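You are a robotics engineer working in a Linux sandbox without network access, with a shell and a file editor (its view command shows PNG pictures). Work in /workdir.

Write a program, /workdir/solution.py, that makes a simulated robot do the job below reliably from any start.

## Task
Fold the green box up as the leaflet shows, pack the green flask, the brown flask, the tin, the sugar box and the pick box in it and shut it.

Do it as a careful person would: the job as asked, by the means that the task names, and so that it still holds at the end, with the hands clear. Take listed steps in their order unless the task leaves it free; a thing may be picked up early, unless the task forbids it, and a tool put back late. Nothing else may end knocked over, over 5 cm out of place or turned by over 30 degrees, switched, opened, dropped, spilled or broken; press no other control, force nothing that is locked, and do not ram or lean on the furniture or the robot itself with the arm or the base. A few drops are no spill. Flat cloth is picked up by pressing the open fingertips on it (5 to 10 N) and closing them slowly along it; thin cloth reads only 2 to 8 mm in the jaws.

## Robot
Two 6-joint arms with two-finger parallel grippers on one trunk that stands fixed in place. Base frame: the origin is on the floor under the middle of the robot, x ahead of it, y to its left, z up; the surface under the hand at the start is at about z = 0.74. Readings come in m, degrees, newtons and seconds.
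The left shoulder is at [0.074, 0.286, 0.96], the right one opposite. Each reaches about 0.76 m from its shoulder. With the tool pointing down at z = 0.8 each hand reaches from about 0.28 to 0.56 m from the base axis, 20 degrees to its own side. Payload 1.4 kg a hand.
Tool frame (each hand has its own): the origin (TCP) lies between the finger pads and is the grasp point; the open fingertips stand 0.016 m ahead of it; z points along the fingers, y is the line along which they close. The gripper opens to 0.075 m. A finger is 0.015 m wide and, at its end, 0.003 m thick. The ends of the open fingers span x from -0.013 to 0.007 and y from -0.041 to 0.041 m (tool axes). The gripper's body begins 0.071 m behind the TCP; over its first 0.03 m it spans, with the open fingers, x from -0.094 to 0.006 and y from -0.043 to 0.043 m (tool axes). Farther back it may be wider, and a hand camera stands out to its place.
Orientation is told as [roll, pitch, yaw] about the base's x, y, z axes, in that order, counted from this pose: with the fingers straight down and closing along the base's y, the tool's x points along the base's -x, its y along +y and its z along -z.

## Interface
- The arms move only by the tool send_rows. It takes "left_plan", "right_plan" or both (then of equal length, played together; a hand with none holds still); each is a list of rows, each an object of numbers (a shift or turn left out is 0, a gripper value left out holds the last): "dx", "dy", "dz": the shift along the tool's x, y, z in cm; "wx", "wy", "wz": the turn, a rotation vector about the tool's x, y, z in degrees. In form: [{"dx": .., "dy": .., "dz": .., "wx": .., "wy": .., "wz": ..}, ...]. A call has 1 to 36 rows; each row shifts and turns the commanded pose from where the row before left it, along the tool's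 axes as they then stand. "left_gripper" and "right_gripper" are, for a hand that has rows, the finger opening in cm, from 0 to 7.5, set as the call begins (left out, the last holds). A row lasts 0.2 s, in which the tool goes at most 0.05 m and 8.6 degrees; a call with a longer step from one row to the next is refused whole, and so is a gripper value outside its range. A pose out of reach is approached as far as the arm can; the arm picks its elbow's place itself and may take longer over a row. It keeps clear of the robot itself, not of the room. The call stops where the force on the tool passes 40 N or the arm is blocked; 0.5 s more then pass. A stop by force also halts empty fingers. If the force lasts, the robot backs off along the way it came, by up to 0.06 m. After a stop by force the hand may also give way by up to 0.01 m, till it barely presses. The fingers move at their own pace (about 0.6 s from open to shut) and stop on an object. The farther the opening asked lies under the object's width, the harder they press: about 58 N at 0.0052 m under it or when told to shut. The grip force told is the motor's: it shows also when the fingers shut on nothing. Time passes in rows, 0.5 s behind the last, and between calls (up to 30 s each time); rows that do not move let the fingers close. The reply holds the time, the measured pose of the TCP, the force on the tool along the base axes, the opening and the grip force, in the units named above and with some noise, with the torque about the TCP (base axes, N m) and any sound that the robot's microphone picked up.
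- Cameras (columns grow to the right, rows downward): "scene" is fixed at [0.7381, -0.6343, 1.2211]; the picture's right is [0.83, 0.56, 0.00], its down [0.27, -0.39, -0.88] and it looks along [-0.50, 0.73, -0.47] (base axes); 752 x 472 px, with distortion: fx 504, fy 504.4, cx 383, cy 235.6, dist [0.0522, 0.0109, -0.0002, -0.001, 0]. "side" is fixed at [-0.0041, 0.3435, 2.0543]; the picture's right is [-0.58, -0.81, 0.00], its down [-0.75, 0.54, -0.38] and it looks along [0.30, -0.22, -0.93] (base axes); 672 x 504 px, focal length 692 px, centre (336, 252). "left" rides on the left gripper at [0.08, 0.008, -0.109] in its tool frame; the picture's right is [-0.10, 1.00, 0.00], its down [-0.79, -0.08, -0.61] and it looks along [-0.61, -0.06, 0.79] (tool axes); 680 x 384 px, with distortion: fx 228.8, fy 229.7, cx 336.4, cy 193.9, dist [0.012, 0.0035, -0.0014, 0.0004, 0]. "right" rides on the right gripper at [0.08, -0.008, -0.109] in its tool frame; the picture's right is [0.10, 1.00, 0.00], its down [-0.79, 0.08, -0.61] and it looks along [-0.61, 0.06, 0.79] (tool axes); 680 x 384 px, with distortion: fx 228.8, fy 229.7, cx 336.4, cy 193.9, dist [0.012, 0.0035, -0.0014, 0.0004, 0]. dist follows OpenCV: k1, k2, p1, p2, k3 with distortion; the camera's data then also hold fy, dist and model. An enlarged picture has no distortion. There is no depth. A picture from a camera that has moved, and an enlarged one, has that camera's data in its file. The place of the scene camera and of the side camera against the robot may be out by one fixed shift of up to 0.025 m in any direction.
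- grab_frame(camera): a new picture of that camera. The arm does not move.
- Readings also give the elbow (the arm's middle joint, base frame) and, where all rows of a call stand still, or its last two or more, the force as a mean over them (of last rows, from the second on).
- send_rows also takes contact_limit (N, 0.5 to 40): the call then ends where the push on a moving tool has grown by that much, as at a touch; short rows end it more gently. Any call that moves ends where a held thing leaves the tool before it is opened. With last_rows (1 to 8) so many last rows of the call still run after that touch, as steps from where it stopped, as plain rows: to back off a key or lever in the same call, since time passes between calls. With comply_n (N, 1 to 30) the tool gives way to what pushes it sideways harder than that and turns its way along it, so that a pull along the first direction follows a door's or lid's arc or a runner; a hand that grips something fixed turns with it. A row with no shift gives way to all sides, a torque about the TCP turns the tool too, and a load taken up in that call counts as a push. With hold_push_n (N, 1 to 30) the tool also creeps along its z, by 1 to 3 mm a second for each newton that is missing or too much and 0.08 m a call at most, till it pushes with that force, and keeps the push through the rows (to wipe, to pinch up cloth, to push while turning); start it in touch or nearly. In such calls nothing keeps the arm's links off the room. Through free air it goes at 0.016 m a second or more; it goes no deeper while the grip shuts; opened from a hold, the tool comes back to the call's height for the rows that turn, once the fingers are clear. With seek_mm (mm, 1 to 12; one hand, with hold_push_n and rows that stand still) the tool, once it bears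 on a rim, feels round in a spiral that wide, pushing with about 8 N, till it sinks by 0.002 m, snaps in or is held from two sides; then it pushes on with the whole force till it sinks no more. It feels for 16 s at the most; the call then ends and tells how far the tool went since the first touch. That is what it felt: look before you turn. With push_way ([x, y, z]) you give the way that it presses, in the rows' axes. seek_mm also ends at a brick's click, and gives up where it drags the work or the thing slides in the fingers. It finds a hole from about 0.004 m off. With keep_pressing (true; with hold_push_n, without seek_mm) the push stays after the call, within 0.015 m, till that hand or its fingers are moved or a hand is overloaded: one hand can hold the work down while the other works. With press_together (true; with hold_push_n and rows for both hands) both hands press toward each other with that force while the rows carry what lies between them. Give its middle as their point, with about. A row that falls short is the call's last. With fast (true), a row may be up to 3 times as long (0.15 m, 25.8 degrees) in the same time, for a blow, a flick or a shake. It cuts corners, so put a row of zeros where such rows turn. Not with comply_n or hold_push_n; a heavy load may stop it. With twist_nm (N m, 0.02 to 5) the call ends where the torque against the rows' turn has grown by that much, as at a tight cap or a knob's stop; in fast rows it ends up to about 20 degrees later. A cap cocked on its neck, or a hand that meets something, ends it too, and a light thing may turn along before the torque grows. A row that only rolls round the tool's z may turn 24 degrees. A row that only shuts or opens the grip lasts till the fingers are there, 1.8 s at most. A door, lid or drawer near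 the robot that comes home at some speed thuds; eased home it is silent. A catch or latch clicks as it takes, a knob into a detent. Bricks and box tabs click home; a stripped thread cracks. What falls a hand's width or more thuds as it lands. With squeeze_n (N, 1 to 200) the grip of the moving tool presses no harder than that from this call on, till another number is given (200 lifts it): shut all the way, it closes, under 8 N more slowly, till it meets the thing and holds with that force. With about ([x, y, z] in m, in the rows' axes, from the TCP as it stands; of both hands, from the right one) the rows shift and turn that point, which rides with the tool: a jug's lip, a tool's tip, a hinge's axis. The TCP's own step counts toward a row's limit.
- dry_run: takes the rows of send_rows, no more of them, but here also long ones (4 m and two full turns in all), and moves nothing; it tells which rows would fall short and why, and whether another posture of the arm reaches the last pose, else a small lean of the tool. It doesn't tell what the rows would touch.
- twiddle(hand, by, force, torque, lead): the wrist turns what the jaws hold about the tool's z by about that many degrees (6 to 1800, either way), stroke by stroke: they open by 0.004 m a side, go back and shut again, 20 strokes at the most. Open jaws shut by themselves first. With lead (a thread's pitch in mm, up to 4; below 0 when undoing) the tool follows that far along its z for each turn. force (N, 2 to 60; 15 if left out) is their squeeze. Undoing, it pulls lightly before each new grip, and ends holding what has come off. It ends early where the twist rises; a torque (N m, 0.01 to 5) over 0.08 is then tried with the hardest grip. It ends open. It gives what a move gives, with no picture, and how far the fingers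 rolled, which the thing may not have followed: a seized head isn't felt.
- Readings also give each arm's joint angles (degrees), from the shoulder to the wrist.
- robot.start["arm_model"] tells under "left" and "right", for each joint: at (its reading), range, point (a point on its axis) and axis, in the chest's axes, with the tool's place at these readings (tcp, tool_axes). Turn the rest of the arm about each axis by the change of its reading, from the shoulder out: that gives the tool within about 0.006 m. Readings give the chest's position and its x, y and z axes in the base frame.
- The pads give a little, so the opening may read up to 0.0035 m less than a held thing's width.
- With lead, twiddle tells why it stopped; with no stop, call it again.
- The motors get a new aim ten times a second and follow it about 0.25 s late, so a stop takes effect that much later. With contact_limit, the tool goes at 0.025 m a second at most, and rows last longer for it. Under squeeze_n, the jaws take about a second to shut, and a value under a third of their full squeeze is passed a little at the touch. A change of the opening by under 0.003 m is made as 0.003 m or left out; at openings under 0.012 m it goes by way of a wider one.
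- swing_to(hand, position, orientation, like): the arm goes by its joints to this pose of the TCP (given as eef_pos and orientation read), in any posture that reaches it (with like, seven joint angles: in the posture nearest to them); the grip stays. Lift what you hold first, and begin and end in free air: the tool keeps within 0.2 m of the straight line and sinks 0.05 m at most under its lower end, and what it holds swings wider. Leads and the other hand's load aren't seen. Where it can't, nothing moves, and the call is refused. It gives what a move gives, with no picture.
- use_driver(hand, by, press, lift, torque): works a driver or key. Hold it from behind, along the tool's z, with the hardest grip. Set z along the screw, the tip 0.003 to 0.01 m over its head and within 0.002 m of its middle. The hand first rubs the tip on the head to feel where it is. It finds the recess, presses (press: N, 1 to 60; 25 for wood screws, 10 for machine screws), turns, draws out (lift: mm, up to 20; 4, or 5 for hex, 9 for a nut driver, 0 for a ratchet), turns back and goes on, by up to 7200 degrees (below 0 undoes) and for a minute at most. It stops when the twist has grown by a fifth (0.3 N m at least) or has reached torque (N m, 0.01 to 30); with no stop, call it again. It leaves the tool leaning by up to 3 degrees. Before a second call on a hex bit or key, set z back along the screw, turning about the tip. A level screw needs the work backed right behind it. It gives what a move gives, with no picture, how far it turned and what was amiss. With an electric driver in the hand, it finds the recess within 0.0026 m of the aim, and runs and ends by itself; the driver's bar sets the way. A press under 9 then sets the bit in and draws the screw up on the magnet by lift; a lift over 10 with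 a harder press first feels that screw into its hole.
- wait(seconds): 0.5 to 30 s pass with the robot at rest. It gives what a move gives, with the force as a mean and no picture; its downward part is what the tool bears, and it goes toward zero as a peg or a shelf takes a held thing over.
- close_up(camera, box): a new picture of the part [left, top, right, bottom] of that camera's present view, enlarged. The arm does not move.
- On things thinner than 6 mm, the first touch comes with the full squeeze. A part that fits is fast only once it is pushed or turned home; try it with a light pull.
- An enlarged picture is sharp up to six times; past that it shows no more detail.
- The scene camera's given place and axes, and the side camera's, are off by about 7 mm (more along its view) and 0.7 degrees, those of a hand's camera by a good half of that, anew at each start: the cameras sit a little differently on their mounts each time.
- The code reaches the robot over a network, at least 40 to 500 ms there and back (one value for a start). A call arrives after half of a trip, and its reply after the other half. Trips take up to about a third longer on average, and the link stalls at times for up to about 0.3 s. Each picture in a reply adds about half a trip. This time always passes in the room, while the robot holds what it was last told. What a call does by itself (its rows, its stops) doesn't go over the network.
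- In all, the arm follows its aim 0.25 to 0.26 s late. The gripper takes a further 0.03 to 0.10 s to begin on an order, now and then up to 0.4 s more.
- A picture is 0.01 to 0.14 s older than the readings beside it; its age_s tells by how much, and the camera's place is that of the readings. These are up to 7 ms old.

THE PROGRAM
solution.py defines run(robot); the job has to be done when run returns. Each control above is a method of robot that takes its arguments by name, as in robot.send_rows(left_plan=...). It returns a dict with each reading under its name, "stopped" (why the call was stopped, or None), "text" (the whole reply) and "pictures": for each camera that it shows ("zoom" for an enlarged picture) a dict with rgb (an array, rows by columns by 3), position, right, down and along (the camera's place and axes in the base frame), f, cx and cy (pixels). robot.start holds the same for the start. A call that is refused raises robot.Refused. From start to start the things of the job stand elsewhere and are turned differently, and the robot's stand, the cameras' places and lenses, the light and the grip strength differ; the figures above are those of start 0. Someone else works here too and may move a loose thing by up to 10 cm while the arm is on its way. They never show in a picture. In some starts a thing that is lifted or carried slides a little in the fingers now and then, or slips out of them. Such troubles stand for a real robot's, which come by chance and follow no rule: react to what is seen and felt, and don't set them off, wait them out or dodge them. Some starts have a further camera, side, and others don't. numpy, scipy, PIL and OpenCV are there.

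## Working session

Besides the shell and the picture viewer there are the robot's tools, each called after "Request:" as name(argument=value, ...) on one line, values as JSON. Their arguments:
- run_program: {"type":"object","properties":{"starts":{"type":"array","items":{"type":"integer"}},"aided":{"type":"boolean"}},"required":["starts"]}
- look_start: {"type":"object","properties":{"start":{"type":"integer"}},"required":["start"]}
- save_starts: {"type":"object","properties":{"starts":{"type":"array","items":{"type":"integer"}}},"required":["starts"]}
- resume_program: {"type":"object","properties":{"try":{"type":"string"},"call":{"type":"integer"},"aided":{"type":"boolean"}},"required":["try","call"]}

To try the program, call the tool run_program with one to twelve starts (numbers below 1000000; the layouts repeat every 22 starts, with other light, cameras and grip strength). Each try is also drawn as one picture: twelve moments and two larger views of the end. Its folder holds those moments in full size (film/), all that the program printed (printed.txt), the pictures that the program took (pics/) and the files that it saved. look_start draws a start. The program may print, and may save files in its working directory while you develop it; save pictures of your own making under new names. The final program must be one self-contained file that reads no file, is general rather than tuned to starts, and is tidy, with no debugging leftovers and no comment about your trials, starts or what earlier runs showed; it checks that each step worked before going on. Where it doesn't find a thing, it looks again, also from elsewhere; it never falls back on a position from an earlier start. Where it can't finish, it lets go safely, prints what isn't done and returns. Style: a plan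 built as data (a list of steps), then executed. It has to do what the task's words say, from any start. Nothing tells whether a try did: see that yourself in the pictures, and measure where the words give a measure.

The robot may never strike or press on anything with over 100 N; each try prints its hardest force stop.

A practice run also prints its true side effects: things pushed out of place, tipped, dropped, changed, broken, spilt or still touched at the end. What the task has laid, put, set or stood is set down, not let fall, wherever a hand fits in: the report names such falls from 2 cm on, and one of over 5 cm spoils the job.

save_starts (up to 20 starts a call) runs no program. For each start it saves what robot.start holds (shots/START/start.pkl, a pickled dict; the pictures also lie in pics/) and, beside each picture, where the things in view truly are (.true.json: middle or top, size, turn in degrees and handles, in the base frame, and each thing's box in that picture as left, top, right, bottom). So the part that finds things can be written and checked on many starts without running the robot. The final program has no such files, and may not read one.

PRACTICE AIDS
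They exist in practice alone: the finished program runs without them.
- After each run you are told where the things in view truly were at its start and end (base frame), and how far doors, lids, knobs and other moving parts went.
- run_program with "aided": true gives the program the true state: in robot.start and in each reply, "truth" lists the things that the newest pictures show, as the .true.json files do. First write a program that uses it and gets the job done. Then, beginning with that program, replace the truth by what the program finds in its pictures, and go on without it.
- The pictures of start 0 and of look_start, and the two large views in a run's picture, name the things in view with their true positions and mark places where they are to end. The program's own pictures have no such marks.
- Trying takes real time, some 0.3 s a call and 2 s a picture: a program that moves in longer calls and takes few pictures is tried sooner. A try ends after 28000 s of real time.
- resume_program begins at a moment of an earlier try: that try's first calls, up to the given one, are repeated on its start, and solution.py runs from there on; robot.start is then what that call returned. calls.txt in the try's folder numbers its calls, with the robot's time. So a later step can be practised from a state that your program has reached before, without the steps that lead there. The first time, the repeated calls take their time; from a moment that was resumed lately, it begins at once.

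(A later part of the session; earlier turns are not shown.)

```bash
cd /workdir && wc -l src/* && cat dev/mk.sh && cat dev/rig.py
```

```text
  245 src/a_geometry.py
  125 src/b_box.py
  237 src/c_seeing.py
  110 src/d_goods.py
  154 src/e_hands.py
  221 src/f_bench.py
  320 src/g_folding.py
  191 src/h_packing.py
   68 src/i_plan.py
 1671 total
#!/bin/bash
# mk.sh final | mk.sh [LAST] [RUNDIR FIRST] [extra.py]
cd /workdir; cat src/*.py > solution.py
[ "$1" = final ] && exit
cat dev/rig.py >> solution.py
if [ -n "$2" ]; then d=$(basename $(ls -d runs/$2*)); echo "RESUME, FIRST, LAST = '$d/ck_$3.pkl', $3, ${1:-None}" >> solution.py; echo $d $(grep " CK $3\$" runs/$d/trace.txt); else echo "RESUME, FIRST, LAST = None, 0, ${1:-None}" >> solution.py; fi
[ -n "$4" ] && cat $4 >> solution.py
python -m py_compile solution.py


# ======== dev rig
import pickle, sys, time, traceback, os
def true_name(n): return n[10:].replace("left", "far").replace("right", "near").replace("lid wing", "wing").replace("lid flap", "flap").replace(" side", "").replace("wall top", "top").replace(" wall", "")
def short(n): return "".join(w[0] for w in n.split()).upper() if " " in n else n
class Proxy:
    def __init__(s, robot): s.r, s.n, s.start, s.Refused, s.truth = robot, 0, robot.start, robot.Refused, robot.start.get("truth", [])
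    def __getattr__(s, name):
        def call(**a):
            s.n += 1; r = getattr(s.r, name)(**a); s.truth = r.get("truth", []); return r
        return call
CRUTCH = True
_find = find_good
def find_good(sight, *a): X, sight.score = _find(sight, *a); return X, sight.score
class Rig(Job):
    off = None
    def __init__(s, robot):
        super().__init__(Proxy(robot)); s.told = {}; s.shots = []; s.out = open("trace.txt", "w"); s.tB = None; s.tA = {}; s.tG = {}
    def say(s, *a):
        st = [f for f in traceback.extract_stack() if f.name not in ("say", "send", "take", "go", "work", "travel", "call", "look", "sight", "dwell", "<genexpr>", "<lambda>", "note")]
        print(s.robot.n, st[-1].name, *a, file=s.out, flush=True)
    def truth(s):
        for t in s.robot.truth:
            if t["name"] == "green box": s.tB = planar(*t["centre"][:2], FLOOR, t["yaw"] + 180); s.tilt = t["tilt"]
            elif "now" in t and t["name"].startswith("green box"): s.tA[true_name(t["name"])] = t["now"]
            elif t["name"] in GOODS: s.tG[t["name"]] = t
        new = {k: round(v) for k, v in s.tA.items() if abs(v - s.told.get(k, 0)) > 1.6}; s.told.update(new); box = ""
        if s.off is not None and s.tB is not None:
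            D = inv(s.B) @ s.off @ s.tB; box = "box %.0f %.0f %.0f%s" % (*D[:2, 3] * 1000, yaw_of(D), " t%d" % s.tilt if s.tilt > 1 else "")
        return box + " " + " ".join("%s=%d" % (short(k), v) for k, v in new.items())
    def send(s, poses, options): s.moved = list(poses); return super().send(poses, options)
    def take(s, reply):
        super().take(reply); h = s.moved[0]; I = inv(s.B) if s.B is not None else np.eye(4); at = s.load[h][3:]; p = apply(I @ s.now(h), at); r = lambda v: " ".join("%.0f" % x for x in v)
        s.say(h[0].upper(), r(p * 1000), "e", r((p - apply(I @ s.goal(h), at)) * 1000), "F", r(I[:3, :3] @ s.felt(h)) if not reply["stopped"] else "-", "w%.0f/%.0f" % (s.width(h) * 1000, reply[h + "_gripper_force"]), s.truth(), reply.get("heard") or "", reply["stopped"] or "")
    def spot(s, camera, name, near, span):
        X = super().spot(camera, name, near, span); t = s.tG.get(name); s.shots[-1].update(good=name, near=near, span=span); e = ""
        if X is not None and t and s.off is not None: D = inv(X) @ s.off @ planar(*t["centre"], t["yaw"]); e = "err %.0f %.0f z%.0f yaw %.0f" % (*D[:2, 3] * 1000, (D[2, 3] - GOODS[name].height / 2) * 1000, yaw_of(D))
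        if CRUTCH and t and s.off is not None:
            Y = s.off @ planar(*t["centre"], t["yaw"]); Y[2, 3] = t["centre"][2] - GOODS[name].height / 2; g = GOODS[name]; turn = 360 if g.label else 1 if g.length == g.width else 180
            if np.abs(Y[:2, 3] - near[:2]).max() > span + .01: Y = None
            if (X is None) != (Y is None) or X is not None and (apart(X, Y)[0] > .03 or abs((yaw_of(inv(X) @ Y) + turn / 2) % turn - turn / 2) > 20): X = Y; e += " CRUTCH"
        s.say("SPOT", camera, name, "%.2f" % s.last_sight.score, e, "" if X is None else np.round(X[:2, 3], 3)); return X
    def sight(s, camera, goods_hide=False):
        si = super().sight(camera, goods_hide); s.truth_text = s.truth(); s.last_sight = si
        s.shots.append(dict(n=s.robot.n, camera=camera, picture={k: v for k, v in si.picture.items() if k != "rgb"}, C=si.C, hands=[(s.now(h), s.width(h)) for h in HANDS], packed=dict(s.packed), carried=s.carried, B=s.B, angles=dict(s.angles), tB=None if s.off is None or s.tB is None else s.off @ s.tB, tA=dict(s.tA), tG=dict(s.tG), off=s.off, by=[f.name for f in traceback.extract_stack()[-5:-1]]))
        fit = si.fit; si.fits = []
        def logged(*a, **k): si.fits.append(fit(*a, **k)); return si.fits[-1]
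        si.fit = logged; return si
    def look(s, h, changed=(), search=False):
        ok = super().look(h, changed, search); fits = s.last_sight.fits; f = next((f for f in fits if f.place is s.B), max(fits, key=lambda f: f.merit)); s.shots[-1].update(changed=changed, search=search)
        s.say("LOOK" if ok else "BADLOOK", "n%d s%.2f c%.2f k%d" % (f.count, f.share, f.cover, len(fits)), *["%s:%.0f~%.1f/%.0f" % (short(n), f.angles[n], f.doubt[n], s.tA.get(n, -99)) for n in changed], "B %.0f %.0f %.0f" % (*s.B[:2, 3] * 1000, yaw_of(s.B)), s.truth(), s.truth_text.split(" ", 4)[-1] if s.off is not None else "")
        return ok
    def learn(s, h, T):
        n = len(s.arm[h].seen); super().learn(h, T); A = s.arm[h]
        s.say("LEARN", h, "fail" if len(A.seen) == n else "%.1fmm %.1fdeg" % tuple(np.multiply(apart(s.last_sight.C, A.seen[-1][2]), (1000, 1))))
    def mark(s, name):
        d = {k: v for k, v in s.__dict__.items() if k not in ("robot", "reply", "shots", "out", "last_sight")}; d["arm"] = {h: a.__dict__ for h, a in s.arm.items()}; d["calls"] = s.robot.n; d["reply"] = {k: v for k, v in s.reply.items() if k != "pictures"}
        pickle.dump(d, open("ck_%s.pkl" % name, "wb")); s.say("CK", name)
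    def restore(s, path):
        d = pickle.load(open(path, "rb"))
        for h, a in d.pop("arm").items(): s.arm[h].__dict__.update(a)
        s.robot.n = d.pop("calls"); s.__dict__.update(d); s.robot.start = {**s.robot.start, "pictures": dict.fromkeys(("scene", "left", "right"))}
def run(robot):
    g = Rig(robot); t0 = time.time(); notes = []
    global TRIES; TRIES = 2
    try:
        if RESUME: g.restore("/workdir/runs/" + RESUME)
        for i, step in list(enumerate(PLAN))[FIRST:LAST]:
            g.say("STEP", i, step.what); ok = g.carry_out(step)
            if i == 0 and g.tB is not None: g.off = g.B @ inv(g.tB); g.say("ARMS", *[np.round(a.x[:9], 1) for a in g.arm.values()], np.round(g.room, 3))
            notes += ["%s=%.0f" % (short(n), g.tA.get(n, -99)) for n in step.least]
            if not ok: print("GAVE UP at", i); break
            g.mark(i + 1)
        if LAST is None or LAST >= len(PLAN): g.back_off()
    except Exception as e: print("CRASH", repr(e), [(t.name, t.lineno) for t in traceback.extract_tb(e.__traceback__)][-4:])
    print(*notes, "calls", g.robot.n, "sim %.0f real %.0f" % (g.reply["time_s"], time.time() - t0)); pickle.dump(g.shots, open("shots.pkl", "wb"))
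```

```bash
cd /workdir && cat src/a_geometry.py src/b_box.py
```

```text
"""Folds the green mailer box, packs the five goods in it and shuts it.

The left hand folds and packs; the right hand holds the blank, passes the goods over and
pushes the lid. Both arms are calibrated against the flat blank with their own cameras.
Lengths are in m, angles in degrees and forces in N unless a comment says otherwise.
"""
import itertools
import re
from collections import namedtuple

import cv2
import numpy as np
from scipy import ndimage
from scipy.optimize import least_squares
from scipy.spatial.transform import Rotation

HANDS = ("left", "right")
TABLE = 0.74
UP = np.array([0, 0, 1.])
TIP = np.array([0, 0, .016])          # the fingertips in the tool's frame
DOWN = np.diag([-1., 1., -1.])        # the tool's axes at orientation 0, 0, 0


class Trouble(Exception):
    """Something did not go as meant; the step is begun anew."""


# ---------------------------------------------------------------- poses

def unit(v):
    return np.asarray(v, float) / (np.linalg.norm(v) + 1e-12)


def rot(axis, angle):
    return cv2.Rodrigues(unit(axis) * np.radians(angle))[0]


def rotvec(R):
    return np.degrees(Rotation.from_matrix(R).as_rotvec())


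def pose(R=np.eye(3), p=(0, 0, 0)):
    T = np.eye(4)
    T[:3, :3], T[:3, 3] = R, p
    return T


def planar(x, y, z, yaw=0):
    return pose(rot(UP, yaw), (x, y, z))


def yaw_of(T):
    return np.degrees(np.arctan2(T[1, 0] - T[0, 1], T[0, 0] + T[1, 1]))


def inv(T):
    return pose(T[:3, :3].T, -T[:3, :3].T @ T[:3, 3])


def apply(T, p):
    return np.asarray(p, float) @ T[:3, :3].T + T[:3, 3]


def shifted(T, d):
    return pose(p=d) @ T


def hinged(axis, angle, at):
    R = rot(axis, angle)
    return pose(R, at - R @ at)


def nudge(T, d):
    """T after a shift d[:3] and a turn d[3:] (radians) along its own axes."""
    return T @ pose(Rotation.from_rotvec(d[3:]).as_matrix(), d[:3])


def blend(A, B, t):
    w = Rotation.from_matrix(A[:3, :3].T @ B[:3, :3]).as_rotvec()
    return pose(A[:3, :3] @ Rotation.from_rotvec(w * t).as_matrix(), A[:3, 3] * (1 - t) + B[:3, 3] * t)


def apart(A, B):
    """The distance and the angle between two poses."""
    D = inv(A) @ B
    return np.linalg.norm(D[:3, 3]), np.linalg.norm(rotvec(D[:3, :3]))


def tool(z, x):
    z = unit(z)
    x = unit(x - z * np.dot(x, z))
    return np.column_stack([x, np.cross(z, x), z])


def attitude(azimuth, a=0, b=0):
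    """Fingers down, the camera toward the azimuth, the hand's top leaning by a toward x and by b toward y."""
    return Rotation.from_rotvec(np.radians([-b, a, 0])).as_matrix() @ tool(-UP, rot(UP, azimuth)[:, 0])


def tip_pose(R, p, y=0):
    """The tool's pose with the point y beside the middle of the fingertips at p."""
    return pose(R, np.asarray(p, float) - R @ (0, y, TIP[2]))


# ---------------------------------------------------------------- arms

LIMITS = np.array([[-148, 173], [-88, 118], [2, 175], [-88, 88], [2, 178], [-118, 118.]])
STIFFNESS = np.array([80, 80, 80, 10, 10, 10])      # N m per radian
SAG = np.array([0, .09, .13, .35, .7, 0])           # unread give, degrees per N m
LATER = np.array([0, 0, 0, .09, .09, .09])          # s by which the wrist lags the big joints


def sign_of(h):
    return 1 if h == "left" else -1


def foot(h):
    return np.array([.06, .3 * sign_of(h), .96])


def read_pose(reply, h):
    R = Rotation.from_euler("xyz", reply[h + "_orientation"], degrees=True).as_matrix()
    return pose(R @ DOWN, reply[h + "_eef_pos"])


def chain(h, q):
    """The tool's pose at the joint angles q, and a point on and the direction of each joint's axis."""
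    s = sign_of(h)
    points = foot(h) + [[0, 0, 0], [.02, 0, 0], [.02, 0, .264], [-.04, 0, .509], [-.04, 0, .583], [-.04, 0, .583]]
    axes = np.array([[0, 0, -s], [0, 1, 0], [0, 1, 0], [0, 1, 0], [-s, 0, 0], [0, 1, 0.]])
    M, P, A = np.eye(4), [], []
    for p, a, angle in zip(points, axes, q):
        P.append(apply(M, p))
        A.append(M[:3, :3] @ a)
        M = M @ hinged(a, angle, p)
    return M @ pose(tool((0, -s, 0), (1, 0, 0)), (.064, .1337 * s, 1.543)), np.array(P), np.array(A)


def fk(h, q):
    return chain(h, q)[0]


def ik(h, T):
    """The joint angles for a pose of the tool, and their least margin to a limit."""
    s, x, z = sign_of(h), T[:3, 0], T[:3, 2]
    wrist = T[:3, 3] - .044 * x - .1663 * z - foot(h)
    out = unit(wrist * [1, 1, 0])
    pitch = np.arctan2(z @ out, z[2])
    pitch += 2 * np.pi * (pitch < -1)
    r, height = wrist @ out - .02 - .074 * np.sin(pitch), wrist[2] - .074 * np.cos(pitch)
    upper, fore, d = .264, np.hypot(.06, .245), np.hypot(r, height)
    bend = np.arccos(np.clip((d * d - upper ** 2 - fore ** 2) / (2 * upper * fore), -1, 1))
    q2 = np.arctan2(r, height) - np.arctan2(fore * np.sin(bend), upper + fore * np.cos(bend))
    q3 = bend + np.arctan2(.06, .245)
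    q5 = np.arccos(np.clip(-s * z @ np.cross(UP, out), -1, 1))
    across = np.cos(pitch) * out - np.sin(pitch) * UP
    q6 = np.arctan2(-s * np.cross(across, x) @ z, across @ x)
    q = np.degrees([-s * np.arctan2(out[1], out[0]), q2, q3, pitch - q2 - q3, q5, q6])
    return q, min((q - LIMITS[:, 0]).min(), (LIMITS[:, 1] - q).min(), (upper + fore - d) * 1000)


def weight(h, q):
    """The torque of the arm's own weight on each joint."""
    T, P, A = chain(h, q)
    links = list(zip((1.5, 1, .5, .9), [*(P[1:4] + P[2:5]) / 2, P[4] + T[:3, 2] * .05]))
    torques = [sum(A[j] @ np.cross(at - P[j], -9.81 * mass * UP) for mass, at in links[j - 1:]) for j in range(1, 5)]
    return np.array([0, *torques, 0])


def strain(h, q, load):
    """How far the joints' aim must lie beyond q to exert load: a force (base axes) and its place (tool axes)."""
    T, P, A = chain(h, q)
    return np.degrees(np.cross(A, apply(T, load[3:]) - P) @ load[:3] / STIFFNESS)


def friction(h, q, load):
    """By how much each joint trails its aim, and by how much it sags."""
    own = weight(h, q)
    net = own - np.radians(strain(h, q, load)) * STIFFNESS
    return [.35, .15, .15, .7, .65, .6] + np.abs(net) * [.15, .15, .19, 1, 1, 0], own * [0, .03, .06, 0, 0, 0]


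def camera_mount(h):
    s = sign_of(h)
    return pose(tool((-.61, -.06 * s, .79), (-.0977 * s, .9952, 0)), (.08, .008 * s, -.109))


class Arm:
    """Where a hand truly is for given joint readings, as learnt from its camera's views.

    The offsets of the joints, of the arm's foot and of the camera's mount are fitted; what they
    leave over is kept as a smooth function of the joint angles.
    """
    PRIOR = np.r_[2, 2, 2, 5, 2, 2, 20, 20, 12, .4, .4, 4, 4, 4, .5, .5, .5]      # degrees and mm
    SPREAD = np.array([5, 2, 1.5, .2, .2, .2])
    NOISE = np.array([.8, .8, .8, .2, .2, .2])

    def __init__(self, h):
        self.h, self.x, self.seen, self.rest = h, np.zeros(17), [], None

    @staticmethod
    def likeness(A, B):
        return np.exp(-.5 * (((A[:, None] - B[None]) / [35, 25, 25, 50, 70, 200]) ** 2).sum(-1))

    def rigid(self, q, x):
        base = pose(p=foot(self.h) - .04 * UP)
        return nudge(base, np.r_[x[6:9] / 1000, np.radians(x[9:11]), 0]) @ inv(base) @ fk(self.h, q + x[:6])

    def mount(self, x=None):
        x = self.x if x is None else x
        return nudge(camera_mount(self.h), np.r_[x[11:14] / 1000, np.radians(x[14:])])

    def true_pose(self, q):
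        T = self.rigid(q + weight(self.h, q) * SAG, self.x)
        if self.rest is None:
            return T
        d = (self.likeness(q[None], self.rest[0]) @ self.rest[1])[0]
        return pose(Rotation.from_rotvec(np.radians(d[3:])).as_matrix() @ T[:3, :3], T[:3, 3] + d[:3] / 1000)

    def joints_for(self, T):
        aim = T
        for _ in range(4):
            q = ik(self.h, aim)[0]
            true, read = self.true_pose(q), fk(self.h, q)
            aim = pose(T[:3, :3] @ true[:3, :3].T @ read[:3, :3], read[:3, 3] + T[:3, 3] - true[:3, 3])
        return ik(self.h, aim)

    def learn(self, q, camera):
        self.seen.append((q, q + weight(self.h, q) * SAG, camera))
        Q = np.array([s[0] for s in self.seen])
        spreads = [self.likeness(Q, Q) * s ** 2 + np.eye(len(Q)) * n ** 2 for s, n in zip(self.SPREAD, self.NOISE)]
        whiten = [np.linalg.inv(np.linalg.cholesky(K)) for K in spreads]

        def errors(x):
            pairs = [(C @ inv(self.mount(x)), self.rigid(sagged, x)) for _, sagged, C in self.seen]
            return np.array([np.r_[(A - B)[:3, 3] * 1000, rotvec(A[:3, :3] @ B[:3, :3].T)] for A, B in pairs]).T

        def misfit(x):
            return np.concatenate([W @ e for W, e in zip(whiten, errors(x))] + [x / self.PRIOR])

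        self.x = least_squares(misfit, self.x, max_nfev=3).x
        left_over = zip(self.SPREAD, spreads, errors(self.x))
        self.rest = Q, np.column_stack([s ** 2 * np.linalg.solve(K, e) for s, K, e in left_over])


# ---------------------------------------------------------------- the box
# Its frame lies in the middle of the base: u runs away from the robot, v toward the front wall.

THICK = .0028
Panel = namedtuple("Panel", "parent at axis outline")


def make_panels():
    """The blank's panels, from their measures in mm: each with its crease and its outline."""
    def both(half):
        return half + [(-u, v) for u, v in half[::-1]]

    table = {
        "base": (None, (0, 0), (0, 0), both([(106.4, -81.6), (106.4, 81.8)])),
        "front": ("base", (0, 81.8), (1, 0), both([(107.8, 81.8), (107.8, 135)])),
        "top": ("front", (0, 135), (1, 0), both([(103.6, 135), (103.6, 142)])),
        "inner": ("top", (0, 142), (1, 0),
                  both([(103.3, 142), (100.3, 192.2), (77, 192.2), (74.5, 195.5), (44, 195.5), (41.5, 192.2)])),
        "back": ("base", (0, -81.6), (-1, 0), both([(106.4, -134.6), (106.4, -81.6)])),
        "lid": ("back", (0, -134.6), (-1, 0), both([(102.4, -287.5), (102.4, -134.6)])),
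        "flap": ("lid", (0, -287.5), (-1, 0), both([(85.3, -331.5), (98, -287.5)]))}
    wall = [(106.4, -78.3), (159.5, -78.3), (159.5, 78.3), (106.4, 78.3)]
    ear = [(110, 78.3), (157.5, 78.3), (157.5, 118), (147.5, 138), (110, 138)]
    wing = [(101.9, -280.7), (146.8, -262), (146.8, -189.5), (137.5, -171), (129, -158), (120, -148.8),
            (110.5, -142.8), (101.9, -140.8)]
    for side, s in (("far", 1), ("near", -1)):
        def mirrored(points, t=1):
            return [(s * u, t * v) for u, v in points][::s * t]
        table[side] = ("base", (s * 106.4, 0), (0, -s), mirrored(wall))
        table[side + " front ear"] = (side, (s * 133, 78.3), (1, 0), mirrored(ear))
        table[side + " back ear"] = (side, (s * 133, -78.3), (-1, 0), mirrored(ear, -1))
        table[side + " wing"] = ("lid", (s * 101.9, -211), (0, -s), mirrored(wing))
    return {name: Panel(parent, np.array([*at, 0]) / 1000, np.array([*axis, 0.]),
                        np.array([(u, v, 0) for u, v in outline]) / 1000)
            for name, (parent, at, axis, outline) in table.items()}


PANELS = make_panels()
NAMES = list(PANELS)
FLAT = dict.fromkeys(NAMES[1:], 0.)


def frames(B, angles):
    """The pose of each panel of a box that stands at B."""
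    F = {"base": B}
    for name in NAMES[1:]:
        panel = PANELS[name]
        F[name] = F[panel.parent] @ hinged(panel.axis, angles.get(name, 0), panel.at)
    return F


def hangs_on(name, other):
    return name is not None and (name == other or hangs_on(PANELS[name].parent, other))


def inside(outline, P):
    a, b = outline[:, None], np.roll(outline, -1, 0)[:, None]
    x, y = P[None, :, 0], P[None, :, 1]
    at = (b[..., 0] - a[..., 0]) * (y - a[..., 1]) / (b[..., 1] - a[..., 1] + 1e-12) + a[..., 0]
    return (((a[..., 1] > y) != (b[..., 1] > y)) & (x < at)).sum(0) % 2 == 1


def first_hit(F, eye, P):
    """Where the rays from eye through the points P first meet a panel, as a share of the way to P."""
    first = np.full(len(P), np.inf)
    for name, panel in PANELS.items():
        I = inv(F[name])
        e = apply(I, eye)
        d = apply(I, P) - e
        t = -e[2] / np.where(np.abs(d[:, 2]) < 1e-9, 1e-9, d[:, 2])
        first = np.where((t > 0) & (t < first) & inside(panel.outline, e + d * t[:, None]), t, first)
    return first


class Marks:
    """Points along the panels' outlines and on their faces, to compare with a picture."""

    def __init__(self):
        edge, face = [], []
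        for i, (name, panel) in enumerate(PANELS.items()):
            joined = [p.outline for n, p in PANELS.items() if n == panel.parent or p.parent == name]
            for a, b in zip(panel.outline, np.roll(panel.outline, -1, 0)):
                count, along = round(np.linalg.norm(b - a) / .006), unit(b - a)
                out = np.cross(along, UP)
                for s in (np.arange(count) + .5) / count if count > 1 else ():
                    p = a + (b - a) * s
                    edge.append((i, *p, *along, *out, not any(inside(o, p[None] + out * .005)[0] for o in joined)))
            low, high = panel.outline.min(0), panel.outline.max(0)
            grid = np.array([(u, v, 0) for u in np.arange(low[0] + .007, high[0] - .004, .013)
                             for v in np.arange(low[1] + .007, high[1] - .004, .013)]).reshape(-1, 3)
            face += [(i, *p) for p in grid[inside(panel.outline, grid)]]
        edge, face = np.array(edge), np.array(face)
        self.panel, self.cut = edge[:, 0].astype(int), edge[:, 10] > 0
        self.front_ear = np.array(["front ear" in name for name in NAMES])[self.panel]
        self.point, self.along, self.out = edge[:, 1:4], edge[:, 4:7], edge[:, 7:10]
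        self.face_panel, self.face = face[:, 0].astype(int), face[:, 1:]
        self.hangs = np.array([[hangs_on(name, other) for other in NAMES] for name in NAMES])

    def faces(self, F):
        T = np.array([F[name] for name in NAMES])[self.face_panel]
        return np.einsum("nij,nj->ni", T[:, :3, :3], self.face) + T[:, :3, 3]


MARKS = Marks()


class Crease:
    """A panel's crease as it lies in the room, at a place along it."""

    def __init__(self, F, name, along):
        panel = PANELS[name]
        parent, flat = F[panel.parent], np.cross(UP, panel.axis)
        self.length = ((panel.outline - panel.at) @ flat).max()
        self.at = apply(parent, np.where(panel.axis != 0, along, panel.at))
        self.flat, self.up, self.axis = (parent[:3, :3] @ d for d in (flat, UP, panel.axis))

    def out(self, angle):
        """The direction from the crease along the panel, folded by that angle."""
        return rot(self.axis, angle) @ self.flat

    def inward(self, angle):
        """The direction in which the panel folds on."""
        return rot(self.axis, angle) @ self.up
```

```bash
cd /workdir && cat src/c_seeing.py src/d_goods.py
```

```text
# ---------------------------------------------------------------- seeing the box

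def camera_pose(picture):
    U, _, V = np.linalg.svd(np.column_stack([picture["right"], picture["down"], picture["along"]]))
    return pose(U @ V, picture["position"])


def project(picture, C, P):
    """The pixels at which a camera at C sees the points P; far outside for what lies behind it."""
    Q = apply(inv(C), P)
    x, y = (np.where(Q[..., 2] > .01, Q[..., i] / np.maximum(Q[..., 2], .01), 99) for i in (0, 1))
    k1, k2, p1, p2, k3 = picture.get("dist", (0,) * 5)
    r = np.minimum(x * x + y * y, 4)
    x, y = x * k + 2 * p1 * x * y + p2 * (r + 2 * x * x), y * k + p1 * (r + 2 * y * y) + 2 * p2 * x * y
    return np.stack([picture["f"] * x + picture["cx"], picture.get("fy", picture["f"]) * y + picture["cy"]], -1)


def rays(picture, xy):
    K = np.array([[picture["f"], 0, picture["cx"]], [0, picture.get("fy", picture["f"]), picture["cy"]], [0, 0, 1]])
    dist = np.array(picture.get("dist", (0,) * 5), float)
    flat = cv2.undistortPoints(np.asarray(xy, float).reshape(-1, 1, 2), K, dist)[:, 0]
    return np.column_stack([flat, np.ones(len(flat))])


def sample(image, xy):
    xy = np.clip(xy, -99, 9999).astype(np.float32)
    return cv2.remap(image, xy[..., 0], xy[..., 1], cv2.INTER_LINEAR, borderMode=cv2.BORDER_CONSTANT)


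def dot(a, b):
    return (a * b).sum(-1)


def hand_hulls(width):
    """The corners of convex pieces that cover a hand, in its tool frame (given in mm from the fingertips)."""
    w = width * 500
    fingers = [[(x, s * (w + y), up) for up, back, thick in ((-2, -9, 4), (60, -94, 28), (84, -94, 30)) for x in (8, back)
                for y in (-1, thick)] for s in (-1, 1)]
    body = itertools.product((10, -96), (-52, 52), (83, 105))
    wrist = itertools.product((0, -90), (-45, 45), (105, 260))
    return [np.array(list(piece)) * [.001, .001, -.001] + TIP for piece in (*fingers, body, wrist)]


class Sight:
    """A picture, the pose of its camera, and which of its pixels are green or hidden by the given convex pieces."""

    def __init__(self, picture, C, hiding=()):
        self.picture, self.C = picture, C
        r, g, b = cv2.split(cv2.GaussianBlur(picture["rgb"].astype(np.float32), (0, 0), .8))
        self.greenness = g - (r + b) / 2
        self.green = ((g > 1.14 * r + 2) & (g > 1.04 * b + 2) & (g > 20)).astype(np.uint8)
        self.open = np.zeros(g.shape, np.float32)
        self.open[3:-3, 3:-3] = 1
        for piece in hiding:
            xy = project(picture, C, piece)
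            xy = xy[np.abs(xy).max(1) < 3000]
            if len(xy) > 2:
                cv2.fillConvexPoly(self.open, cv2.convexHull(np.round(xy).astype(np.int32)), 0)
        self.open = cv2.erode(self.open, np.ones((5, 5), np.uint8))
        self.vote = self.open * (2. * self.green - 1).astype(np.float32)

    def edges(self, C, F, reach, only=True):
        """The marks at which a green face should end, with how far off and how clearly it does so."""
        eye, T = C[:3, 3], np.array([F[name] for name in NAMES])[MARKS.panel]
        P, along, out = (np.einsum("nij,nj->ni", T[:, :3, :3], v) for v in (MARKS.point, MARKS.along, MARKS.out))
        facing = T[:, :3, 2] * np.sign(dot(eye - T[:, :3, 3], T[:, :3, 2]))[:, None]
        P = P + T[:, :3, 3] + facing * THICK / 2
        xy = project(self.picture, C, P)
        broadside = dot(facing, eye - P) > .1 * np.linalg.norm(eye - P, axis=1)
        walled_in = MARKS.front_ear & (F["top"][2, 2] < -.9)
        i = np.flatnonzero((sample(self.open, xy[None])[0] > .9) & broadside & ~walled_in & only)
        P, along, out, facing, xy = P[i], along[i], out[i], facing[i], xy[i]
        slope = np.stack([(project(self.picture, C, P + e * 1e-4) - xy) / 1e-4 for e in np.eye(3)], 1)
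        n = np.einsum("ni,nij->nj", along, slope)[:, ::-1] * [1, -1]
        n /= np.linalg.norm(n, axis=1, keepdims=True) + 1e-12
        slope = np.einsum("nij,nj->ni", slope, n)
        flip = np.sign(dot(slope, out))[:, None]
        n, slope = n * flip, slope * flip
        aside = slope / (dot(slope, slope)[:, None] + 1e-12)
        gap = np.maximum(3, .004 * np.linalg.norm(slope, axis=1))[:, None]
        free = np.isinf(first_hit(F, eye, P + aside * gap)) & np.isinf(first_hit(F, eye, P + aside * gap * 2))
        rim = MARKS.cut[i] & (-dot(slope, facing) * THICK > 1.2) & (P[:, 2] > F["base"][2, 3] + .008)
        keep = free | rim & (first_hit(F, eye, P + out * .001) > .985)
        i, P, xy, n, slope = i[keep], P[keep], xy[keep], n[keep], slope[keep]
        if not len(i):
            return i, P, slope, np.zeros(0), np.zeros(0)
        steps = np.arange(-reach - 2, reach + 2.1, .5)
        line = xy[:, None] + n[:, None] * steps[None, :, None]
        profile, seen = sample(self.greenness, line), sample(self.open, line) > .9
        drop = (profile[:, :-4] - profile[:, 4:]) * seen[:, :-4] * seen[:, 4:]
        clear = np.clip(drop / (.3 * np.maximum(profile[:, :-4], 0) + 3), 0, 1.5)
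        j = np.clip((clear * np.exp(-.5 * (steps[2:-2] / (.8 * reach + 1)) ** 2)).argmax(1), 2, len(steps) - 7)
        rows = np.arange(len(i))
        near = np.maximum(drop[rows[:, None], j[:, None] + np.arange(-2, 3)], 0) ** 2 + 1e-9
        off = steps[j + 2] + near @ np.arange(-1, 1.1, .5) / near.sum(1)
        return i, P, slope, off, np.clip(clear[rows, j] * 1.5 - .5, 0, 1)

    def covered(self, C, F):
        """How much green and how much else the box covers in the picture, in patches of about a mark's worth."""
        mask = np.zeros(self.green.shape, np.uint8)
        for name, panel in PANELS.items():
            xy = project(self.picture, C, apply(F[name], panel.outline))
            xy = xy[np.abs(xy).max(1) < 3000]
            if len(xy) > 2:
                cv2.fillPoly(mask, [np.round(xy).astype(np.int32)], 1)
        votes = self.vote[mask > 0]
        return (votes > 0).sum() / 80, (votes < 0).sum() / 80

    def evidence(self, C, F, name):
        """How well a panel, and what hangs on it, lies where the picture shows it."""
        _, _, _, off, clear = self.edges(C, F, 4, MARKS.hangs[MARKS.panel, NAMES.index(name)])
        return (clear / (1 + (off / 4) ** 2) - .3).sum() + np.subtract(*self.covered(C, F))

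    def fit(self, start, B, angles, spread, reaches=(12, 8, 5, 3, 3), camera=(.0015, .3), box=(.01, 3)):
        """Fits the box's place, its folds and the camera's pose, each as free as its spread lets it."""
        prior = np.r_[[box[0]] * 2, np.radians(box[1]), [camera[0]] * 3, [np.radians(camera[1])] * 3,
                      np.radians([spread.get(name, .01) for name in NAMES[1:]])]
        x = np.zeros(len(prior))

        def state():
            turned = pose(Rotation.from_rotvec(x[6:9]).as_matrix() @ start[:3, :3], start[:3, 3] + x[3:6])
            return (shifted(B, (x[0], x[1], 0)) @ pose(rot(UP, np.degrees(x[2]))), turned,
                    {name: angles[name] + d for name, d in zip(NAMES[1:], np.degrees(x[9:]))})

        for reach in reaches:
            place, C, folds = state()
            F = frames(place, folds)
            i, P, slope, off, clear = self.edges(C, F, reach)
            hinges = [dot(slope, np.cross(F[name][:3, :3] @ PANELS[name].axis, P - apply(F[name], PANELS[name].at)))
                      * MARKS.hangs[MARKS.panel[i], k] for k, name in enumerate(NAMES) if k]
            J = np.column_stack([slope[:, :2], dot(slope, np.cross(UP, P - place[:3, 3])), -slope,
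                                 -np.cross(P - C[:3, 3], slope), *hinges])
            step, left = np.zeros(len(x)), off
            for scale in (1, .6, .35, .35):
                w = .4 * clear / (1 + (left / (reach * scale + .3)) ** 2) ** 2
                H = J.T @ (J * w[:, None]) + np.diag(prior ** -2.)
                step = np.linalg.solve(H, J.T @ (w * off) - x / prior ** 2)
                left = off - J @ step
            x += step
        place, C, folds = state()
        good = (clear > .3) & (np.abs(left) < 1.3)
        doubt = np.sqrt(np.diag(np.linalg.inv(H)))
        green, other = self.covered(C, frames(place, folds))
        return Fit(place, C, folds, dict(zip(NAMES[1:], np.degrees(doubt[9:]))), good.sum(), good.sum() / max(len(good), 1),
                   green / (green + other + 1), good.sum() - .3 * len(good) + green - other)

    def search(self, B, angles, span=.13, turn=36):
        """The places round B at which the box would cover the most green, the best first."""
        P = MARKS.faces(frames(np.eye(4), angles))[::2]
        grid = np.array([(u, v, 0) for u in np.arange(-span, span + .001, .01) for v in np.arange(-span, span + .001, .01)])
        found = []
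        for yaw in range(-turn, turn + 1, 4):
            turned = B @ pose(rot(UP, yaw))
            score = sample(self.vote, project(self.picture, self.C, apply(turned, P)[None] + grid[:, None])).sum(1)
            found.append((score.max(), shifted(turned, grid[score.argmax()])))
        return [place for _, place in sorted(found, key=lambda f: -f[0])]

    def refold(self, C, B, angles, names):
        """The angles with each named fold set to where the picture speaks most for it."""
        angles = dict(angles)
        for name in names:
            tried = np.arange(0, 106, 4.)
            angles[name] = max(tried, key=lambda a: self.evidence(C, frames(B, {**angles, name: a}), name))
        return angles


class Fit(namedtuple("Fit", "place camera angles doubt count share cover merit")):
    """A fitted box, with the count and the share of its edge marks that were met and how green its faces are."""

    @property
    def sound(self):
        return self.count >= 25 and self.share > .55 and self.cover > .7


def flat_distances():
    """The signed distance to the flat blank's outline, on a grid of 1 mm."""
    mask = np.zeros((800, 1000), np.uint8)
    for panel in PANELS.values():
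        cv2.fillPoly(mask, [np.round((panel.outline[:, 1::-1] * 1000 + [550, 400]) * 16).astype(np.int32)], 1, shift=4)
    mask = cv2.morphologyEx(mask, cv2.MORPH_CLOSE, np.ones((7, 7), np.uint8))
    return (cv2.distanceTransform(1 - mask, cv2.DIST_L2, 5) - cv2.distanceTransform(mask, cv2.DIST_L2, 5)) / 1000


FLAT_DISTANCES = flat_distances()


def find_blank(sight, guess=None):
    """The camera's pose in the frame of the flat blank, or None if the picture does not show the blank."""
    count, labels, stats, _ = cv2.connectedComponentsWithStats(
        cv2.morphologyEx(sight.green, cv2.MORPH_CLOSE, np.ones((5, 5), np.uint8)))
    if count < 2:
        return None
    blob = (labels == 1 + stats[1:, 4].argmax()).astype(np.uint8)
    xy = max(cv2.findContours(blob, cv2.RETR_EXTERNAL, cv2.CHAIN_APPROX_NONE)[0], key=len)[:, 0]
    light = sight.picture["rgb"].mean(2)
    dark = ((light < .62 * np.median(light[blob > 0])) & (blob == 0)).astype(np.uint8)
    dark = cv2.dilate(cv2.morphologyEx(dark, cv2.MORPH_OPEN, np.ones((6, 6), np.uint8)), np.ones((9, 9), np.uint8))
    xy = xy[(sight.open[xy[:, 1], xy[:, 0]] > 0) & (dark[xy[:, 1], xy[:, 0]] == 0)]
    if len(xy) < 80:
        return None
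    body = np.argwhere(blob)[:, ::-1]
    border, body = (rays(sight.picture, p[::max(1, len(p) // n)]) for p, n in ((xy, 250), (body, 150)))

    def on_card(X, D):
        d = D @ X[:3, :3].T
        return X[:3, 3] + d * ((THICK / 2 - X[2, 3]) / np.minimum(d[:, 2], -.03))[:, None]

    def distance(X, D):
        return ndimage.map_coordinates(FLAT_DISTANCES, (on_card(X, D)[:, :2] * 1000 + [400, 550]).T, order=1, mode="nearest")

    def moved(x, X):
        return planar(x[0], x[1], x[6], x[2]) @ nudge(X, np.r_[0, 0, 0, np.radians(x[3:6])])

    def misfit(x, X):
        X = moved(x, X)
        return np.r_[distance(X, border), np.maximum(distance(X, body), 0), x[3:6] * .001, x[6] * .3]

    if guess is None:
        X = shifted(sight.C, -TABLE * UP)
        X = shifted(X, -np.percentile(on_card(X, border), (3, 97), 0).mean(0) * [1, 1, 0])
        seeds = [planar(0, v, 0, yaw) @ X for yaw in range(0, 360, 30) for v in (-.13, -.065, 0)]
    else:
        seeds = [inv(guess) @ sight.C]
    found = []
    for X in seeds:
        x = np.zeros(7)
        for scale in (.03, .01, .004):
            x = least_squares(misfit, x, args=(X,), loss="cauchy", f_scale=scale, max_nfev=15,
                              x_scale=[.01, .01, 2, 2, 2, 2, .01]).x
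        r = misfit(x, X)
        found.append((np.mean(np.abs(r[:len(border)]) < .003) - np.mean(r[len(border):-4] > .003), moved(x, X)))
    X = max(found, key=lambda f: f[0])[1]
    fit = sight.fit(X, np.eye(4), FLAT, {}, (6, 4, 3, 3), camera=(.02, 6), box=(1e-6, 1e-4))
    return fit.camera if fit.count > 60 and fit.share > .5 and fit.cover > .75 else None


# ---------------------------------------------------------------- seeing the goods
# A good's frame lies in the middle of its underside, x along its length (toward a flask's cap).

BOARD = .008
SURE = .33        # the least match of a good that is taken as seen


class Good(namedtuple("Good", "length width height colour label hold squeeze")):
    """A good's size and colours, where along its length it is held, and how hard."""

    @property
    def outline(self):
        if self.length == self.width:
            return np.array([rot(UP, angle)[:, 0] for angle in range(0, 360, 30)]) * self.width / 2
        return np.array([(1, 1, 0), (-1, 1, 0), (-1, -1, 0), (1, -1, 0)]) * [self.length / 2, self.width / 2, 0]

    def across(self, spin):
        """The width between the fingers of a hand that is turned by spin from the good's length."""
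        return np.ptp(self.outline @ rot(UP, spin)[:, 1])

    @property
    def hull(self):
        return np.vstack([self.outline * 1.1, self.outline * 1.1 + self.height * UP])


GOODS = {"green flask": Good(.094, .04, .02, "olive", "purple", -.012, 14),
         "brown flask": Good(.094, .04, .02, "brown", "black", -.012, 14),
         "tin": Good(.049, .049, .019, "red", None, 0, 9),
         "sugar box": Good(.056, .04, .02, "white", None, 0, 5),
         "pick box": Good(.085, .028, .018, "yellow", None, 0, 5)}


def colour_maps(rgb):
    """For each colour of the goods and their board, how much each pixel has it, from 0 to 1."""
    f = cv2.GaussianBlur(rgb.astype(np.float32), (0, 0), .6) + 1
    grey = f[(f.min(2) > .8 * f.max(2)) & (f.max(2) > 70) & (f.max(2) < 245)]
    grey = np.median(grey, 0) if len(grey) else np.full(3, 150, np.float32)
    hue, strength, light = cv2.split(cv2.cvtColor(f / grey, cv2.COLOR_RGB2HSV))

    def over(x, low, high):
        return np.clip((x - low) / (high - low), 0, 1)

    def tone(low, high, least):
        return over(np.abs((hue - (low + high) / 2 + 180) % 360 - 180), (high - low) / 2 + 3, (high - low) / 2 - 3) \
            * over(strength, least - .06, least + .06)

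    pale = cv2.morphologyEx(f.min(2), cv2.MORPH_CLOSE, np.ones((5, 5), np.uint8))
    around = cv2.medianBlur(np.clip(f.max(2), 0, 255).astype(np.uint8), 151).astype(np.float32) + 1
    return {"red": tone(-18, 9, .22), "brown": tone(6, 24, .38), "tan": tone(24, 43, .25), "yellow": tone(45, 62, .3),
            "olive": tone(63, 110, .3), "purple": tone(252, 325, .2),
            "black": over(strength, .42, .3) * over(f.max(2) / around, .85, .65),
            "white": over(strength, .25, .17) * over(pale / around, .85, 1.1)}


def good_shape(good):
    """Points on a good's body, on its label and in a band round it, and the weight of each."""
    x, y = (a.ravel() for a in np.meshgrid(np.arange(-.06, .0601, .004), np.arange(-.036, .0361, .003)))

    def beyond(low, high, half):
        return np.maximum(np.abs(x - (low + high) / 2) - (high - low) / 2, np.abs(y) - half)

    label, cap = np.zeros(len(x), bool), np.zeros(len(x), bool)
    if good.label:
        outside, label, cap = beyond(-.047, .019, .02), beyond(-.034, .006, .011) < 0, beyond(.03, .047, .007) < 0
        body = (outside < 0) & (beyond(-.038, .01, .014) > 0)
        outside = np.minimum(outside, beyond(0, .047, .008))
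    else:
        square = beyond(-good.length / 2, good.length / 2, good.width / 2)
        outside = np.hypot(x, y) - good.width / 2 if good.length == good.width else square
        body = outside < 0
    band, share = (outside > .003) & (outside < .01), .55 if good.label else 1
    parts = [(good.colour, body, share), (good.colour, band, -.8), (good.label, label, .3), ("brown", cap, .15)]
    return [(colour, np.column_stack([x[m], y[m]]), w) for colour, m, w in parts if m.any()], np.column_stack([x[band], y[band]])


def find_good(sight, name, near, span, B):
    """The pose of a good that lies within span of a place, and how well it matches (1 at best)."""
    if not hasattr(sight, "colours"):
        sight.colours = colour_maps(sight.picture["rgb"])
    good, cell, eye = GOODS[name], .0015, sight.C[:3, 3]
    parts, band = good_shape(good)
    half = int((span + .08) / cell)
    offsets = np.stack(np.meshgrid(*[np.arange(-half, half + 1)] * 2, [0], indexing="ij"), -1)[:, :, 0] * cell
    middle = np.array([near[0], near[1], TABLE + (BOARD + good.height) / 2])
    xy = project(sight.picture, sight.C, middle + offsets)
    maps = {colour: sample(sight.colours[colour] * sight.open, xy) for colour in {"tan", *(p[0] for p in parts)}}

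    def mean(image, cells, points, yaw):
        at = cells[:, None] + np.round(points @ rot(UP, yaw)[:2, :2].T / cell).astype(int)
        return image[at[..., 0], at[..., 1]].mean(1)

    def best(centre, reach, stride, yaws):
        cells = centre + np.array(list(itertools.product(range(-reach, reach + 1, stride), repeat=2)))
        scores = np.array([sum(w * mean(maps[colour], cells, points, yaw) for colour, points, w in parts) for yaw in yaws])
        top = np.argwhere(scores > scores.max() - .015)
        top = top[np.abs(cells[top[:, 1]] - cells[scores.max(0).argmax()]).max(1) < 6]
        top = top[np.abs(yaws[top[:, 0]] - yaws[scores.max(1).argmax()]) < 13]
        return scores.max(), cells[top[:, 1]].mean(0), yaws[top[:, 0]].mean()

    turn = 360 if good.label else 1 if good.length == good.width else 180
    _, centre, yaw = best(np.array([half, half]), int(span / cell), 3, np.arange(0, turn, 12))
    score, centre, yaw = best(np.round(centre).astype(int), 4, 1, yaw + np.arange(-12, 13, 2))
    base = TABLE + BOARD * (mean(maps["tan"], np.round(centre).astype(int)[None], band, yaw)[0] > .2)
    ray = middle + [*(centre - half) * cell, 0] - eye
    if inside(PANELS["base"].outline, apply(inv(B), [eye + ray]))[0]:
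        base = TABLE + THICK
    at = eye + ray * (base + good.height / 2 - eye[2]) / ray[2]
    return planar(at[0], at[1], base, yaw), score
```

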